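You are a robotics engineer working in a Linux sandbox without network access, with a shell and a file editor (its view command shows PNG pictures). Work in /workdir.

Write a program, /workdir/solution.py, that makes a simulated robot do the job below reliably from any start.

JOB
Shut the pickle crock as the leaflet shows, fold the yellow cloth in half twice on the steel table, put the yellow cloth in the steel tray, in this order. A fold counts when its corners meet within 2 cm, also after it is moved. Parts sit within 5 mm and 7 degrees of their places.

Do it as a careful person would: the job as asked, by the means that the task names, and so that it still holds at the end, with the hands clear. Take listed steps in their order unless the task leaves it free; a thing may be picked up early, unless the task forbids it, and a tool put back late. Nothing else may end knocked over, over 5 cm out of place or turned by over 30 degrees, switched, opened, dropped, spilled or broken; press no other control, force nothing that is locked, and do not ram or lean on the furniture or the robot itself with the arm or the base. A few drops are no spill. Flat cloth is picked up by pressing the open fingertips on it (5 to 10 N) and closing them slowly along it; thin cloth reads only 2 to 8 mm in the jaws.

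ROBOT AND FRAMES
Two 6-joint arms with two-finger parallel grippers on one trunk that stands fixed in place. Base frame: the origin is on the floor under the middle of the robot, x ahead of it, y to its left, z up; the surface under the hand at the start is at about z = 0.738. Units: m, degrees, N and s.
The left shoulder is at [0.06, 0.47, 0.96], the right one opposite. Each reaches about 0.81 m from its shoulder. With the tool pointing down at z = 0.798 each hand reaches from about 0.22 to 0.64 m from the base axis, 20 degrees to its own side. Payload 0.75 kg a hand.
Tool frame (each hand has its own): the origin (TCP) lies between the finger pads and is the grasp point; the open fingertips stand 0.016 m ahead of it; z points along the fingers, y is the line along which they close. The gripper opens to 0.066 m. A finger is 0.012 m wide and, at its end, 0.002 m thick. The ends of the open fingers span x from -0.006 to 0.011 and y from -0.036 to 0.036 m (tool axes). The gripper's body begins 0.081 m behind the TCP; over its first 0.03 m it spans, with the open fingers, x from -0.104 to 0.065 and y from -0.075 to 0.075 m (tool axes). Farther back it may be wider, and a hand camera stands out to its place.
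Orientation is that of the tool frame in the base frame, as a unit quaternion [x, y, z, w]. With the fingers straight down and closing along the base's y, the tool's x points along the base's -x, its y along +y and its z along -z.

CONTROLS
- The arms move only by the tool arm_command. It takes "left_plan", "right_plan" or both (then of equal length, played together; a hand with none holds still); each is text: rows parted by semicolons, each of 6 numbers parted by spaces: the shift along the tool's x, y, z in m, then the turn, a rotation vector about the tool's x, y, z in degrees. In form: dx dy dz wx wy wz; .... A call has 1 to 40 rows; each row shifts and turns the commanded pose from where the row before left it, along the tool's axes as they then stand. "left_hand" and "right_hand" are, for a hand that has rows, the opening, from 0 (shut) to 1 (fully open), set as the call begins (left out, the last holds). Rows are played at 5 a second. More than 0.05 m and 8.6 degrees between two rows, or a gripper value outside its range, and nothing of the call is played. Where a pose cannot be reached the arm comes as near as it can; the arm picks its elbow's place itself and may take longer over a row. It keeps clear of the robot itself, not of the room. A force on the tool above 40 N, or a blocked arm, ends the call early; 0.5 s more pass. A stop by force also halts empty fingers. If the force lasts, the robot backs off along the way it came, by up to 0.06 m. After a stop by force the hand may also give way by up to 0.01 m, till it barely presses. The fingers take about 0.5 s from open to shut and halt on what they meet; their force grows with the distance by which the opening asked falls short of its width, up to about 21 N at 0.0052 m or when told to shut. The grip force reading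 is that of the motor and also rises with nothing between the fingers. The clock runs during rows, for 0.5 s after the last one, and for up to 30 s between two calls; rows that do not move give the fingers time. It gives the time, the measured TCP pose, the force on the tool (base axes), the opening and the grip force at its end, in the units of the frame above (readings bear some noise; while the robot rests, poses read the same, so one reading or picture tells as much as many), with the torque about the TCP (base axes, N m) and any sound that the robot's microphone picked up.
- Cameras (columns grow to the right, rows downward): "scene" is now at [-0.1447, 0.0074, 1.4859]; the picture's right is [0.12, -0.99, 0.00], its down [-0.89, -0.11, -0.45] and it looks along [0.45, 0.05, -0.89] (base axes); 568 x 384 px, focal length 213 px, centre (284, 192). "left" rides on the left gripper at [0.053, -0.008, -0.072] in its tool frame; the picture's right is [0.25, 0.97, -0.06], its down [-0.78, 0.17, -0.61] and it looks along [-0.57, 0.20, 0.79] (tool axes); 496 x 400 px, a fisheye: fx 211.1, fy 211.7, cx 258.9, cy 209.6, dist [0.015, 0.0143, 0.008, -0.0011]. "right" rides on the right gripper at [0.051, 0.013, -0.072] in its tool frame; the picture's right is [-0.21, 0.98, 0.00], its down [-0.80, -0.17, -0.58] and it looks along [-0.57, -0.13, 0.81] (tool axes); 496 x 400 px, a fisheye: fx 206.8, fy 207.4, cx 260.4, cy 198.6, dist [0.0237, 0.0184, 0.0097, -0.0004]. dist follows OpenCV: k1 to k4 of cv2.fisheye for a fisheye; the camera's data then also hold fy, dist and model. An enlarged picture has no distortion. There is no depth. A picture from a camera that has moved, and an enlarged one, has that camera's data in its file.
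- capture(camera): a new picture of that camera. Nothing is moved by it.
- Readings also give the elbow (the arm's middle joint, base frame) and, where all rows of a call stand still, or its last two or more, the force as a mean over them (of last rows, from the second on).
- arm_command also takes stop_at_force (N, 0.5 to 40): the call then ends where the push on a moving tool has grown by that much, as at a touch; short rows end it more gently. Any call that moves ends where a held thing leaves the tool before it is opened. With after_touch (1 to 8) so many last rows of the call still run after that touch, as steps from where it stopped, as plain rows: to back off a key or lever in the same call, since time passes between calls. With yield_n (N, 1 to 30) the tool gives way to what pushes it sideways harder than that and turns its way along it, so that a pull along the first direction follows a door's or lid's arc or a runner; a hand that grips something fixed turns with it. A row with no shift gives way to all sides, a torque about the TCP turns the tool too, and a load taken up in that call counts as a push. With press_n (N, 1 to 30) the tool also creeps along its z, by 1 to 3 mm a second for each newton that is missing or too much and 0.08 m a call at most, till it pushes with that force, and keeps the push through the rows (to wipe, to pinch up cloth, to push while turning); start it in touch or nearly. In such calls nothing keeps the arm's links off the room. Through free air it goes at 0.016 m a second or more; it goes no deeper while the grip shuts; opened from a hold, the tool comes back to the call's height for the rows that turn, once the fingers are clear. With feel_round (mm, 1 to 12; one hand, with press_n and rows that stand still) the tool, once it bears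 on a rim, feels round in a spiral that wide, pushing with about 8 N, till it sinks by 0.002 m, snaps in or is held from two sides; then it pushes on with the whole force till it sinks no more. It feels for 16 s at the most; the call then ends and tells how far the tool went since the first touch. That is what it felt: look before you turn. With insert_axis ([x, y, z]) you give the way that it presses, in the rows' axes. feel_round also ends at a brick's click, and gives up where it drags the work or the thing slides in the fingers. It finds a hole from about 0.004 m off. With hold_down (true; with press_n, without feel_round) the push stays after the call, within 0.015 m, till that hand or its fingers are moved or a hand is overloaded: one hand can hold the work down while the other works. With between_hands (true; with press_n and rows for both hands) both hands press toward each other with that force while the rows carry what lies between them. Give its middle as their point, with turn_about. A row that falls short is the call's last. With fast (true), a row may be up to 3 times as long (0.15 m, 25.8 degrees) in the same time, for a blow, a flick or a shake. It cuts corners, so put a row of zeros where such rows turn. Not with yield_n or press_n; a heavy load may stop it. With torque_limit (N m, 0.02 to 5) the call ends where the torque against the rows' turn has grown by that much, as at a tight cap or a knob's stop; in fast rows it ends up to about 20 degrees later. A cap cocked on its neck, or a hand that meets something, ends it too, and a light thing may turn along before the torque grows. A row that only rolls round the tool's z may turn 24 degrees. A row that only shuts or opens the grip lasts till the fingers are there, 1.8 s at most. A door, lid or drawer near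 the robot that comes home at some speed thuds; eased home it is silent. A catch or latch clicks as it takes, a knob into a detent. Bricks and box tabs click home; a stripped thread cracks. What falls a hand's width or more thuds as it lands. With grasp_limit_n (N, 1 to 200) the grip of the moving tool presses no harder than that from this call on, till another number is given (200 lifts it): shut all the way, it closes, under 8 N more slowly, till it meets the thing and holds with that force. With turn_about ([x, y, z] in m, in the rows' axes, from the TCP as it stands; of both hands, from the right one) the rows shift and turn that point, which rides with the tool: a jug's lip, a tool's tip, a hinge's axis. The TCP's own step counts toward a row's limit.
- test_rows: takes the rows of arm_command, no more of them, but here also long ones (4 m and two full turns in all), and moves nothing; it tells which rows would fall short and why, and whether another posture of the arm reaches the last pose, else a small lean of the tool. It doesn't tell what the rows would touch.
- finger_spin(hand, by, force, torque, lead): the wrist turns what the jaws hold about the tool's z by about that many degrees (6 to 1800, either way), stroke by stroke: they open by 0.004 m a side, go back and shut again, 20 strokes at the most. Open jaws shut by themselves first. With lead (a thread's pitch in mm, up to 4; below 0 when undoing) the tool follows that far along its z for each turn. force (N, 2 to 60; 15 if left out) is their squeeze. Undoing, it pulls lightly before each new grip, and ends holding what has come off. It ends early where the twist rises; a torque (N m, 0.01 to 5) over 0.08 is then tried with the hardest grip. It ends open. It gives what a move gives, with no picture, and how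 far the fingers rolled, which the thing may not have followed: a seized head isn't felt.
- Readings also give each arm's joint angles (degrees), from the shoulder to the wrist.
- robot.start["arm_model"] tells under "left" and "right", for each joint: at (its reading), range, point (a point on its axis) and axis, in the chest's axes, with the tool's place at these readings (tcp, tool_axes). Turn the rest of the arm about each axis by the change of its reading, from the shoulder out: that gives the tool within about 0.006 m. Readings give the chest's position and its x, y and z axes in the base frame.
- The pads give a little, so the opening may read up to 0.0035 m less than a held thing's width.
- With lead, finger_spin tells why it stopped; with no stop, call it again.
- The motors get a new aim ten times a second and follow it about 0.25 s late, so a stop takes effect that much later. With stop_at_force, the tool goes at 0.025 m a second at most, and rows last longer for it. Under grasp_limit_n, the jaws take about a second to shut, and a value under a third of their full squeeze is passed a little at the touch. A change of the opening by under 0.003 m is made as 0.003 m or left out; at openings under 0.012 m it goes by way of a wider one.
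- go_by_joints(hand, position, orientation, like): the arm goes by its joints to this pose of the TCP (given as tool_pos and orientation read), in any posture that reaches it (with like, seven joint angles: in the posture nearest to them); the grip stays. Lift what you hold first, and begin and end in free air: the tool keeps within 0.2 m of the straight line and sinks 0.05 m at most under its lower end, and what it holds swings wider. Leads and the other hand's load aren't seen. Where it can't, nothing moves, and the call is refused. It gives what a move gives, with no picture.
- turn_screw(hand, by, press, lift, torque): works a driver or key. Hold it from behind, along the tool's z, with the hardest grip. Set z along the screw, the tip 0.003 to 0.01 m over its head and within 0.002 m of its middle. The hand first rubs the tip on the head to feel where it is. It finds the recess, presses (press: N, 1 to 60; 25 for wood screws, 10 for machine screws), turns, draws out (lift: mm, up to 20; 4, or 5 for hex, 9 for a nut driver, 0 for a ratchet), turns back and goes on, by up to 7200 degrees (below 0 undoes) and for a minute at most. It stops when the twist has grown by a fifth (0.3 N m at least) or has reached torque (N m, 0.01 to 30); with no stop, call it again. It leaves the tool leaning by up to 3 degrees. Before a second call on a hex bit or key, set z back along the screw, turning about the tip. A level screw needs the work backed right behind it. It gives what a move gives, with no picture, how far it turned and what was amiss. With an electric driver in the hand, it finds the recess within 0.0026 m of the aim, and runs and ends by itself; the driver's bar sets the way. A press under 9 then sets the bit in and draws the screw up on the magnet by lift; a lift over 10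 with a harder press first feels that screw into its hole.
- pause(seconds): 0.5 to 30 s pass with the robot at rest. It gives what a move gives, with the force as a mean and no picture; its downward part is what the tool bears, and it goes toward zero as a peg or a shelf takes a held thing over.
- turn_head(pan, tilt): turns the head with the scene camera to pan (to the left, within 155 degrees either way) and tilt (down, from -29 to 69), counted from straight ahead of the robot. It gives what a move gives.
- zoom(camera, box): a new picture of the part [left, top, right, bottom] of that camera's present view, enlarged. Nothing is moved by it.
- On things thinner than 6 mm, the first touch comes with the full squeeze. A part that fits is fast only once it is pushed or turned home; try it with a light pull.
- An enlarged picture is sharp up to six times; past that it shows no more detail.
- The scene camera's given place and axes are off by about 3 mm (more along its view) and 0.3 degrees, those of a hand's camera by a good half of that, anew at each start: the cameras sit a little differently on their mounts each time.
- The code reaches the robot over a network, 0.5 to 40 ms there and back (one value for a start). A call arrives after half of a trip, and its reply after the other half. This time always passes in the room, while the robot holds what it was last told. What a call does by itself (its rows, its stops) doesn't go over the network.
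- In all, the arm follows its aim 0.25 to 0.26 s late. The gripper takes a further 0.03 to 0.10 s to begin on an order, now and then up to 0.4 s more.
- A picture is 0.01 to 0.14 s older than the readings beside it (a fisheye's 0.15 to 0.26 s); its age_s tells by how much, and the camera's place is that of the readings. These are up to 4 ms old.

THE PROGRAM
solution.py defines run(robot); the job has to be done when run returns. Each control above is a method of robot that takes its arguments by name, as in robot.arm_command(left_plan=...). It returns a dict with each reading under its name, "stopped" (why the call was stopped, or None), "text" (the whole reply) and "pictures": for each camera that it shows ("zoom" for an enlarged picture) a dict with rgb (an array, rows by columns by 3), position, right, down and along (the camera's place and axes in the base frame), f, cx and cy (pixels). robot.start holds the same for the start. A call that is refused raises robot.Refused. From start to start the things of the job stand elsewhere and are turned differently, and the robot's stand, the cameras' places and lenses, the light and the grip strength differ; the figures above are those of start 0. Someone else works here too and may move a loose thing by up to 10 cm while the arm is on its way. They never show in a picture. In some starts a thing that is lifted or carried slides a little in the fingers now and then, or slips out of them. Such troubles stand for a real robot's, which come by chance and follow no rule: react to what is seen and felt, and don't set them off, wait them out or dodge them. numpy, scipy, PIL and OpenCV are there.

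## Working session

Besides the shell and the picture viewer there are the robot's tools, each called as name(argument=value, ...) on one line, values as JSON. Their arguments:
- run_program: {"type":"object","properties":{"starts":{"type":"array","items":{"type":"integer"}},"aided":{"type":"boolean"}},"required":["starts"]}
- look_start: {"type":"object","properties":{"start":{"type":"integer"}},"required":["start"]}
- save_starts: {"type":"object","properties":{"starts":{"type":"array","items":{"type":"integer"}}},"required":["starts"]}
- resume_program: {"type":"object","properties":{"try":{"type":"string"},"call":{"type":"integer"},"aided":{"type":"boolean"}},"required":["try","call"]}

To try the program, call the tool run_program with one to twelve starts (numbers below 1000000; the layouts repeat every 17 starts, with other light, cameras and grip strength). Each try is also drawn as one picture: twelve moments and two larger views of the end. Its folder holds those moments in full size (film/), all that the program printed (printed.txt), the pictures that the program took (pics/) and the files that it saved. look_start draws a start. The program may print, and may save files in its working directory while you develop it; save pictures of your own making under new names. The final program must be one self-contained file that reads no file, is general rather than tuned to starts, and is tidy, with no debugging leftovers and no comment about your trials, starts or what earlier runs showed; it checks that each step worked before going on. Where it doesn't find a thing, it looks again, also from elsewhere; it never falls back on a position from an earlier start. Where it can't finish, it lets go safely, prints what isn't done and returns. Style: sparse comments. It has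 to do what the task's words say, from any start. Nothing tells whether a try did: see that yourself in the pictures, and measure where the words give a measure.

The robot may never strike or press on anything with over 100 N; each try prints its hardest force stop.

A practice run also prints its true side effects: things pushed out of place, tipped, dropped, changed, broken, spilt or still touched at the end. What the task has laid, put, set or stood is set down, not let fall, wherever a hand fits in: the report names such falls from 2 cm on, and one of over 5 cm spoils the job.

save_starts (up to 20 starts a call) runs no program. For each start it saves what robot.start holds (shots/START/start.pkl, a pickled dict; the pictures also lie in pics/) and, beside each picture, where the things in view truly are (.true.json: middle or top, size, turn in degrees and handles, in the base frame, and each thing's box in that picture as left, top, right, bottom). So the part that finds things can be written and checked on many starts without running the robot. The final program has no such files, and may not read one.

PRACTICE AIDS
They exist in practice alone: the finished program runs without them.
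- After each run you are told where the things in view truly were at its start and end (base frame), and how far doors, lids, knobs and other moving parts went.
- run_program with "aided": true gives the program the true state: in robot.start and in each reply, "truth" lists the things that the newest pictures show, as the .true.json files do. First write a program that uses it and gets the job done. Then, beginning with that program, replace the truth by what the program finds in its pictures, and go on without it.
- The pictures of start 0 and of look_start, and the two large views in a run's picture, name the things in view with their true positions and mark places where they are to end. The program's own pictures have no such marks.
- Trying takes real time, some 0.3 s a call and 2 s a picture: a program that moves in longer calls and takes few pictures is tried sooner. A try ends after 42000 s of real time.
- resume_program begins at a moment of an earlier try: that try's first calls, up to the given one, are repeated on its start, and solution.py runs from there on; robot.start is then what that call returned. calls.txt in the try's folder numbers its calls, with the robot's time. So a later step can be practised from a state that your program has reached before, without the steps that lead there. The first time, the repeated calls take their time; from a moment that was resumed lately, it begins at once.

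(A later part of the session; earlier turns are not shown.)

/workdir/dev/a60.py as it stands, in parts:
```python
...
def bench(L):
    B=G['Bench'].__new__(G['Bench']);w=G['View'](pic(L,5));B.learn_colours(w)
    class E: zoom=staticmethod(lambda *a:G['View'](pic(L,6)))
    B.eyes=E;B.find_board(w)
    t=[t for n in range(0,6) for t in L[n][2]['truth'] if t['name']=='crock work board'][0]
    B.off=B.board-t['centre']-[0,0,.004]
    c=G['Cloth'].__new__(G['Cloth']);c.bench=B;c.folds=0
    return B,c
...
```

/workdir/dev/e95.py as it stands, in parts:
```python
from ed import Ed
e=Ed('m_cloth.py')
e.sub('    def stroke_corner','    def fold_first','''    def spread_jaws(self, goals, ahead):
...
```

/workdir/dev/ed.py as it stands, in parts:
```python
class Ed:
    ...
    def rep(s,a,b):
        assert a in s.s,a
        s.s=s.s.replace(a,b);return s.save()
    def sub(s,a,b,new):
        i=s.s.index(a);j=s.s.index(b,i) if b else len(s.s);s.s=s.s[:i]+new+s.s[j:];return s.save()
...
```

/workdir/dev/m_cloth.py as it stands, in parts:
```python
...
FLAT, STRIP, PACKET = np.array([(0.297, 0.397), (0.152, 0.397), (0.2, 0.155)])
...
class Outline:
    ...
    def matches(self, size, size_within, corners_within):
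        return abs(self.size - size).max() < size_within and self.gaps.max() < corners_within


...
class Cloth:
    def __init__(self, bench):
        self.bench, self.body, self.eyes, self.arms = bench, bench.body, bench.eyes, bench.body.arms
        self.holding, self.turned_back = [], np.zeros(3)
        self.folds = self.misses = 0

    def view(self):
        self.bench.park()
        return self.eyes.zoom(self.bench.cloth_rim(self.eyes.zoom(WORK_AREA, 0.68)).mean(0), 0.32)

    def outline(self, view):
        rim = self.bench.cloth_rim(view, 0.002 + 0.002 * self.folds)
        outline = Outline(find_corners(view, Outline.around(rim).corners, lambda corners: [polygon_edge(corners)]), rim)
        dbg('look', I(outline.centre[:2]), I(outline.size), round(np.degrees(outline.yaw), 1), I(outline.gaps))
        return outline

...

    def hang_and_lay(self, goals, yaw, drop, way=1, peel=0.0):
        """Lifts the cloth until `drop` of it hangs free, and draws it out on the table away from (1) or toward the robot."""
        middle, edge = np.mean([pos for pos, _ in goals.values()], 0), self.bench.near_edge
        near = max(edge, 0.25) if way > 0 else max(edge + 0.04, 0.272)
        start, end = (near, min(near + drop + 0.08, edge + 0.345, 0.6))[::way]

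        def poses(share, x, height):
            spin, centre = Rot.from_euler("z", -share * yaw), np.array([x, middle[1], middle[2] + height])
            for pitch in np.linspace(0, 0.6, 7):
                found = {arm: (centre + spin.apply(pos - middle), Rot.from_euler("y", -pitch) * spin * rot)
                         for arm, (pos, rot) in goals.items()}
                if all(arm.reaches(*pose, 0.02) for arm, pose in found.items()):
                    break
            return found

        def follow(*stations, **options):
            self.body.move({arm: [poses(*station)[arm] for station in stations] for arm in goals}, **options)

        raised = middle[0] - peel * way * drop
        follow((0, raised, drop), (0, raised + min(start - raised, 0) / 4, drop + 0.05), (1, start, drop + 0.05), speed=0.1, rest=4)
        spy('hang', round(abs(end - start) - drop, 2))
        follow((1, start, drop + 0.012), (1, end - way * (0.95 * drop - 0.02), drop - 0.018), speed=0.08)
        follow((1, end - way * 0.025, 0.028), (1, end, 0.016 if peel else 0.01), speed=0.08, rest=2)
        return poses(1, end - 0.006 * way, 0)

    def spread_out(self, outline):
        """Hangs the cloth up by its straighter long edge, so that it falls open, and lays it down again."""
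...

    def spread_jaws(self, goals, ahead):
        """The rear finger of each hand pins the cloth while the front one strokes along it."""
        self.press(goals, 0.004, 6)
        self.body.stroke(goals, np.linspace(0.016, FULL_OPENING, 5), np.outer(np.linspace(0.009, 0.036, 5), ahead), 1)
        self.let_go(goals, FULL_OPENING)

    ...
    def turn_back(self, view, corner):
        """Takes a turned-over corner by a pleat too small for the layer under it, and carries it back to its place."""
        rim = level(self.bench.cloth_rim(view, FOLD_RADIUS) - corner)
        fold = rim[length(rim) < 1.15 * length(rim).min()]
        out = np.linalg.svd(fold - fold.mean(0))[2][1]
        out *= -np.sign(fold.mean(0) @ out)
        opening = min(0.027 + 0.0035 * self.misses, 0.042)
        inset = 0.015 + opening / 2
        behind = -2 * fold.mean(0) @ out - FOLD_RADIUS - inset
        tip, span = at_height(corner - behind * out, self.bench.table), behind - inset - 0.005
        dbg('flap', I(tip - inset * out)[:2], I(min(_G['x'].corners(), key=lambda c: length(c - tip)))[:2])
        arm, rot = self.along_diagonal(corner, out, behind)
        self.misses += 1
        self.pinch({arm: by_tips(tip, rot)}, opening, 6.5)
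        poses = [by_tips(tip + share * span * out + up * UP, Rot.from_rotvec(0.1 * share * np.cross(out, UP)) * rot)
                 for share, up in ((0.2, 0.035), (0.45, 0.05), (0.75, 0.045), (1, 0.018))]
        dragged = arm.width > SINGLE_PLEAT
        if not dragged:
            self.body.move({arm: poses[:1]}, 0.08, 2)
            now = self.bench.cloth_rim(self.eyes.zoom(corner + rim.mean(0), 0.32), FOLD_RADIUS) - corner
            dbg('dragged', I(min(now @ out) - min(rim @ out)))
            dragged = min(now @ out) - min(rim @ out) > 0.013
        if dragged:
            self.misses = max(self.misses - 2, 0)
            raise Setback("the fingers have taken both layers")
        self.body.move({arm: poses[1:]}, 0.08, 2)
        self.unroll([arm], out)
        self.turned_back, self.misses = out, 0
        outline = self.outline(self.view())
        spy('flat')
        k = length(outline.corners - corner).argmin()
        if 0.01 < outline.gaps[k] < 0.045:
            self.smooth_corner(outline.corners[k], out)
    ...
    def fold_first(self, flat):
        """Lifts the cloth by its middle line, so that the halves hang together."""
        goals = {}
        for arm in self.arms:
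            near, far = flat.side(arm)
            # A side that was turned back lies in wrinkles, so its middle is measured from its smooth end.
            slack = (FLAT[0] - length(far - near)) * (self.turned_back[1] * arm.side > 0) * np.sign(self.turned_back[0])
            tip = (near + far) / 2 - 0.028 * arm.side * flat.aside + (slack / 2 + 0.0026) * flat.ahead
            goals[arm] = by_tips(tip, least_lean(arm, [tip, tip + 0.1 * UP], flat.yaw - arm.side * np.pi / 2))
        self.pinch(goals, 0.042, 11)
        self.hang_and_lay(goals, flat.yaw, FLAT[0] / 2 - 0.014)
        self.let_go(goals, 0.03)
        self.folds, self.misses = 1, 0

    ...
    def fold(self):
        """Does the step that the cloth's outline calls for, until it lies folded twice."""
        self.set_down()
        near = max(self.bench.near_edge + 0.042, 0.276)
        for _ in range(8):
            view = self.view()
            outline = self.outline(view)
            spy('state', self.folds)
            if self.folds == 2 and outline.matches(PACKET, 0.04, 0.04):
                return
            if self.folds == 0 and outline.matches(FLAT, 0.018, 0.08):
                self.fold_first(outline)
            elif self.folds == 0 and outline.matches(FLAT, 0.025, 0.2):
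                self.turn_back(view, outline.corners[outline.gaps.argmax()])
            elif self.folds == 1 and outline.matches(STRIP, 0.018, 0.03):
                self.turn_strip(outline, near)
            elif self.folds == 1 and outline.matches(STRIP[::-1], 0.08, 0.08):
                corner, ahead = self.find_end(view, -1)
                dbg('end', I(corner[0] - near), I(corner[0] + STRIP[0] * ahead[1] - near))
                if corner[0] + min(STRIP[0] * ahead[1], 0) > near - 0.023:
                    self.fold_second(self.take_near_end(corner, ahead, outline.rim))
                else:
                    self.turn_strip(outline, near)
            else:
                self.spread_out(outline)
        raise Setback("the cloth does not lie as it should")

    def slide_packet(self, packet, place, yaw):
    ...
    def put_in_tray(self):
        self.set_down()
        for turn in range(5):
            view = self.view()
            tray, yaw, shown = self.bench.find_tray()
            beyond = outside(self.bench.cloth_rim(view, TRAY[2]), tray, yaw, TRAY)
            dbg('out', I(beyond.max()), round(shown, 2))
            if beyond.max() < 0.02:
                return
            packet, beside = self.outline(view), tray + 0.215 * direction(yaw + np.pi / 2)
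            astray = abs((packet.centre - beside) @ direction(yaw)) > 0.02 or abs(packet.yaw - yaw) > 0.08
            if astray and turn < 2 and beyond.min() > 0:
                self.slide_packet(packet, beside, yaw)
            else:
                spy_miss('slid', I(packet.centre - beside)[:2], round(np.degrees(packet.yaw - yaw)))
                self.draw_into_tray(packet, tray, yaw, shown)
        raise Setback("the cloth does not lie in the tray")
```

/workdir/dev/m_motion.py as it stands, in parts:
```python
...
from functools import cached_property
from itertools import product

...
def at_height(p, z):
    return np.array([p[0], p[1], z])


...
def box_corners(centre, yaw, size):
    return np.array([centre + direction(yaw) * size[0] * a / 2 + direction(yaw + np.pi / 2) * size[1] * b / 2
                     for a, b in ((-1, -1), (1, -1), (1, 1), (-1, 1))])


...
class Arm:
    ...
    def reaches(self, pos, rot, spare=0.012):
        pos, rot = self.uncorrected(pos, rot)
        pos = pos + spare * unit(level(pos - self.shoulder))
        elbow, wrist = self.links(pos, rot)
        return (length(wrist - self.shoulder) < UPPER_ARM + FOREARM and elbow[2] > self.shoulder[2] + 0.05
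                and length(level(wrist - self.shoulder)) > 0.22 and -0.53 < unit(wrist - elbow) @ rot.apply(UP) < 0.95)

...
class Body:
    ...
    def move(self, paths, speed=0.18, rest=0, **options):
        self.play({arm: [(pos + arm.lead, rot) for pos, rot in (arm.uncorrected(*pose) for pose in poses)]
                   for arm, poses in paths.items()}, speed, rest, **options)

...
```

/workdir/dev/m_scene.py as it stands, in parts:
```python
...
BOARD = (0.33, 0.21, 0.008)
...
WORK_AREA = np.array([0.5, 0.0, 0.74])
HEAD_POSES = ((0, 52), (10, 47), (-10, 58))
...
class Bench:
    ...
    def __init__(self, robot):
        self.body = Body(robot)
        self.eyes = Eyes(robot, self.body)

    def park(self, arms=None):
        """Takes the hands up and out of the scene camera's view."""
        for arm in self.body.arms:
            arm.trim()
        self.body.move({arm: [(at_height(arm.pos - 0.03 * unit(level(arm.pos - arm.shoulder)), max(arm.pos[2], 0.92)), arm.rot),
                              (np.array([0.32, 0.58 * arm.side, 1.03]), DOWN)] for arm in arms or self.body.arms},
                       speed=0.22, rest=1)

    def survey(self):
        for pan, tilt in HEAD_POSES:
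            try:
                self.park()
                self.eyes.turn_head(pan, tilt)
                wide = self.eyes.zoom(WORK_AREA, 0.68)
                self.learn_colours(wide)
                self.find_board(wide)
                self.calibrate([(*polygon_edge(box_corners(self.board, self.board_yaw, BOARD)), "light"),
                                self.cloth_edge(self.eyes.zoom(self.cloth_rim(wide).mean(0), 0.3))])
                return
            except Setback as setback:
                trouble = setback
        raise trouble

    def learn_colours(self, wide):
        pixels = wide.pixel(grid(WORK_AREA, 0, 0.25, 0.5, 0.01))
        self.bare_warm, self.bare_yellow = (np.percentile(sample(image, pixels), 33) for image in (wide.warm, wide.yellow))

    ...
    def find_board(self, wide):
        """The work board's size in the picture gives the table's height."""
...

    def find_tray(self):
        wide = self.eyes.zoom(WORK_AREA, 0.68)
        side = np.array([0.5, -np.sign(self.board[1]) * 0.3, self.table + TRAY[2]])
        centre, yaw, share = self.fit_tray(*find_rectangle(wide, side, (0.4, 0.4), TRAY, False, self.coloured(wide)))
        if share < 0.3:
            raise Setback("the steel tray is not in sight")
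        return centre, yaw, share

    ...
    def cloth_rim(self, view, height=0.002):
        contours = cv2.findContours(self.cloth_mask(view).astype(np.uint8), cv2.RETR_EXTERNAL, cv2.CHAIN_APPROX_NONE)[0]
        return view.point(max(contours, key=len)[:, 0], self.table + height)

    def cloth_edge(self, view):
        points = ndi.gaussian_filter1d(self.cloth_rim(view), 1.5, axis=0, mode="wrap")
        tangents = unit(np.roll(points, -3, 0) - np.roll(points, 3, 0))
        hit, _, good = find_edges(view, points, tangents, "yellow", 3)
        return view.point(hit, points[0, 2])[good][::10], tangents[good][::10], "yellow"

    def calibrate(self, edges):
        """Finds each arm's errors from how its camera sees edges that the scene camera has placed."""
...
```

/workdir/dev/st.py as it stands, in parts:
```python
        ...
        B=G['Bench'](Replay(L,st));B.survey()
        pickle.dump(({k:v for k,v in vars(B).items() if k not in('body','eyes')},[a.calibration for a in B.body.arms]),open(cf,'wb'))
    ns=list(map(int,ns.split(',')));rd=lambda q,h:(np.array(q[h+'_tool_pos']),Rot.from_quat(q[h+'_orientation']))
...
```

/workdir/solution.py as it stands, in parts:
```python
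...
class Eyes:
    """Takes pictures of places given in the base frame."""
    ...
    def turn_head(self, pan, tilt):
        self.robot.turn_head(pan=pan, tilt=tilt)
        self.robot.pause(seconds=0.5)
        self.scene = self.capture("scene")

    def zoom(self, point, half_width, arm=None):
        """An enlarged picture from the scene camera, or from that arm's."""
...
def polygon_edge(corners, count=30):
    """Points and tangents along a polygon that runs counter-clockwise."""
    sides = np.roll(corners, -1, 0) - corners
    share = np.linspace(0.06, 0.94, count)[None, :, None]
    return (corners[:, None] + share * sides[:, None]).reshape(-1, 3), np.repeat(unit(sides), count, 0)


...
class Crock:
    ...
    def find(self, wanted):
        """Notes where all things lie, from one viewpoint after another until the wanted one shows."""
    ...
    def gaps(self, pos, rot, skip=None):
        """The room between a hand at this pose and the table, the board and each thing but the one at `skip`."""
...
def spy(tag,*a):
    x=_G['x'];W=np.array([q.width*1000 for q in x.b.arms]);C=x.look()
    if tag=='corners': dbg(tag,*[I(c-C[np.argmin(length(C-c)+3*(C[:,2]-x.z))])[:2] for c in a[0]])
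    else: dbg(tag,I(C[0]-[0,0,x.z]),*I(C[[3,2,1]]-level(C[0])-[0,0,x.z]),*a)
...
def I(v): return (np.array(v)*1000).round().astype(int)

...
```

View /workdir/v/a.png

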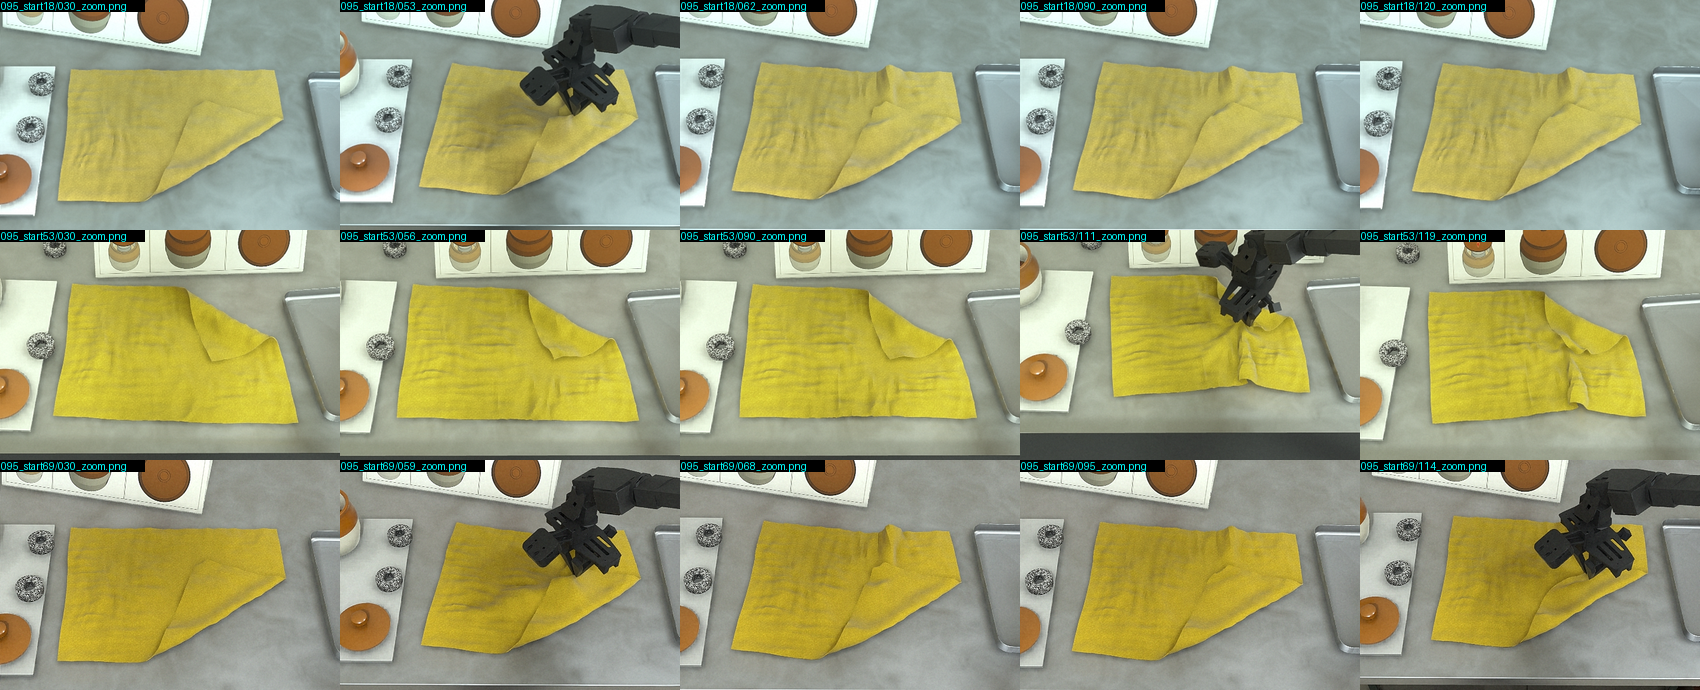

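```bash
cd /workdir/dev && cp m_cloth.py old/m_cloth_095.py && python - <<'E'
from ed import Ed
e=Ed('m_cloth.py')
e.sub("    def hang_and_lay(self","    def spread_jaws(self",'''    def hang_and_lay(self, goals, yaw, slack):
        """Lifts the cloth until it hangs free, takes out the `slack` between the hands and draws it out on the table."""
        middle, edge, drop = np.mean([pos for pos, _ in goals.values()], 0), self.bench.near_edge, FLAT[0] / 2 - 0.014
        start = max(edge, 0.25)
        end = min(start + drop + 0.08, edge + 0.345, 0.6)

        def poses(share, x, height):
            spin, centre = Rot.from_euler("z", -share * yaw), np.array([x, middle[1], middle[2] + height])
            for pitch in np.linspace(0, 0.6, 7):
                found = {arm: (centre + spin.apply(pos - middle) + [0, share * arm.side * slack / 2, 0],
                               Rot.from_euler("y", -pitch) * spin * rot) for arm, (pos, rot) in goals.items()}
                if all(arm.reaches(*pose, 0.02) for arm, pose in found.items()):
                    break
            return found

        def follow(*stations, **options):
            self.body.move({arm: [poses(*station)[arm] for station in stations] for arm in goals}, **options)

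        follow((0, middle[0], drop), (0, middle[0] + min(start - middle[0], 0) / 4, drop + 0.05), (1, start, drop + 0.05),
               speed=0.1, rest=4)
        spy('hang', I(slack))
        follow((1, start, drop + 0.012), (1, end - 0.95 * drop + 0.02, drop - 0.018), speed=0.08)
        follow((1, end - 0.025, 0.028), (1, end, 0.01), speed=0.08, rest=2)

''')
e.rep("self.hang_and_lay(goals, flat.yaw, FLAT[0] / 2 - 0.014)","self.hang_and_lay(goals, flat.yaw, max(FLAT[1] - flat.size[1] - 0.006, 0))")
e.rep("self.folds = self.misses = 0\n","self.folds = self.misses = self.doubles = 0\n")
e.rep("inset = 0.015 + opening / 2","inset = 0.015 + opening / 2 + 0.012 * (self.doubles % 4)")
e.rep("tip, span = at_height(corner - behind * out, self.bench.table), behind - inset - 0.005","tip, span = at_height(corner - behind * out, self.bench.table), behind - min(inset, 0.04) - 0.005")
e.rep("            self.misses = max(self.misses - 2, 0)\n","            self.misses, self.doubles = max(self.misses - 2, 0), self.doubles + 1\n")
e.rep("outline.matches(PACKET, 0.04, 0.04)","outline.matches(PACKET, 0.045, 0.05)")
e.rep("outline.matches(FLAT, 0.018, 0.08)","outline.matches(FLAT, 0.04, 0.08)")
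e.rep("outline.matches(FLAT, 0.025, 0.2)","outline.matches(FLAT, 0.07, 0.2) and outline.gaps.max() > 0.05")
e.rep("outline.matches(STRIP, 0.018, 0.03)","outline.matches(STRIP, 0.04, 0.05)")
e.rep("""            else:
                self.spread_out(outline)
""","""            else:
                break
""")
e.rep("return self.eyes.zoom(self.bench.cloth_rim(self.eyes.zoom(WORK_AREA, 0.68)).mean(0), 0.32)","return self.eyes.zoom(self.bench.seek(self.bench.cloth_rim).mean(0), 0.32)")
e.rep("self.bench.find_tray()","self.bench.seek(self.bench.find_tray)")
e=Ed('m_scene.py')
e.sub("    def survey(self)","    def learn_colours",'''    def seek(self, find):
        """Gives `find` a picture of the table, from one head pose after another until it succeeds."""
        for _ in HEAD_POSES:
            try:
                return find(self.eyes.zoom(WORK_AREA, 0.68))
            except Setback as setback:
                trouble = setback
                self.look_anew()
        raise trouble

    def look_anew(self):
        self.park()
        self.eyes.turn_head(*next(self.head_poses))

    def survey(self):
        def take_stock(wide):
            self.learn_colours(wide)
            self.find_board(wide)
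            self.calibrate([(*polygon_edge(box_corners(self.board, self.board_yaw, BOARD)), "light"),
                            self.cloth_edge(self.eyes.zoom(self.cloth_rim(wide).mean(0), 0.3))])

        self.look_anew()
        self.seek(take_stock)

''')
e.rep("""        self.eyes = Eyes(robot, self.body)
""","""        self.eyes = Eyes(robot, self.body)
        self.head_poses = cycle(HEAD_POSES)
""")
e.rep("""    def find_tray(self):
        wide = self.eyes.zoom(WORK_AREA, 0.68)
""","""    def find_tray(self, wide):
""")
Ed('m_motion.py').rep("from itertools import product","from itertools import cycle, product")
Ed('st.py').rep("('body','eyes')","('body','eyes','head_poses')")
E
cat final.py; python final.py; python lint.py; wc ../solution.py
```

```text
import re,ast
src=''.join(open(f'/workdir/dev/m_{m}.py').read() for m in 'motion vision scene shapes crock cloth main'.split())
out=[l for l in src.split('\n') if not re.match(r'\s*(dbg|spy\w*)\(',l) and not l.rstrip().endswith('#D')]
src='\n'.join(out);ast.parse(src)
open('/workdir/solution.py','w').write(src)
for i,l in enumerate(out):
    if len(l)>130 or re.search(r'\b(dbg|spy|I)\(',l): print(i+1,len(l),l.strip()[:60])
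print(len(out),'lines')
821 133 thing, share = fit_thing(self.eyes.zoom(guess.at(0.008), hel
1030 134 return shifted(fit_edges([view], lambda x, _: [(*edge, "yell
1128 134 self.body.send({arm: [(arm.reading[0] + up * UP, arm.aim[1])
1136 135 self.body.move({arm: [(arm.pos + 0.03 * UP, arm.rot), (arm.p
1153 131 self.body.send({arm: [(arm.aim[0] + k * step, arm.aim[1]) fo
1264 137 self.body.drag({arm: [pose(arm, share, strip.centre + share 
1297 141 far = np.array([max(self.bench.near_edge + 0.01, 0.32) + PAC
1415 lines
 1414  8480 71934 ../solution.py
```

```bash
cd /workdir/dev; cat final.py; ls; wc -l m_*.py
```

```text
import re,ast
src=''.join(open(f'/workdir/dev/m_{m}.py').read() for m in 'motion vision scene shapes crock cloth main'.split())
out=[l for l in src.split('\n') if not re.match(r'\s*(dbg|spy\w*)\(',l) and not l.rstrip().endswith('#D')]
src='\n'.join(out);ast.parse(src)
open('/workdir/solution.py','w').write(src)
for i,l in enumerate(out):
    if len(l)>130 or re.search(r'\b(dbg|spy|I)\(',l): print(i+1,len(l),l.strip()[:60])
print(len(out),'lines')
a1.py
a10.py
a11.py
a12.py
a13.py
a14.py
a15.py
a16.py
a17.py
a18.py
a19.py
a2.py
a20.py
a21.py
a22.py
a23.py
a24.py
a25.py
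a26.py
a27.py
a28.py
a29.py
a3.py
a30.py
a31.py
a32.py
a33.py
a34.py
a4.py
a40.py
a41.py
a42.py
a43.py
a5.py
a50.py
a51.py
a52.py
a53.py
a6.py
a60.py
a61.py
a62.py
a63.py
a64.py
a7.py
a70.py
a71.py
a8.py
a9.py
base.py
cal.pkl
cr.py
crop.py
d2
d3
dd
e90.py
e91.py
e92.py
e93.py
e94.py
e95.py
ed.py
env.py
f1.py
f2.py
final.py
ids.py
kin.py
last.py
lay.py
lg.py
lint.py
m_cloth.py
m_crock.py
m_main.py
m_motion.py
m_scene.py
m_shapes.py
m_vision.py
mk
mont.py
o1.txt
o2.txt
old
old_cloth_088.py
p.py
q.py
q2.py
r1.py
r2.py
r20.py
r3.py
r4.py
r5.py
r6.py
rec.py
rings.pkl
sh.py
show.py
sp.sh
st.py
states.py
survey.py
t1.py
t10.py
t11.py
t12.py
t13.py
t14.py
t15.py
t16.py
t17.py
t18.py
t19.py
t2.py
t20.py
t21.py
t22.py
t23.py
t24.py
t25.py
t26.py
t27.py
t28.py
t29.py
t3.py
t30.py
t31.py
t32.py
t33.py
t34.py
t35.py
t36.py
t37.py
t38.py
t39.py
t4.py
t40.py
t5.py
t6.py
t7.py
t8.py
t9.py
tg.sh
tr.py
x.py
zs.py
  450 m_cloth.py
  280 m_crock.py
   24 m_main.py
  255 m_motion.py
  157 m_scene.py
   71 m_shapes.py
  210 m_vision.py
 1447 total
```

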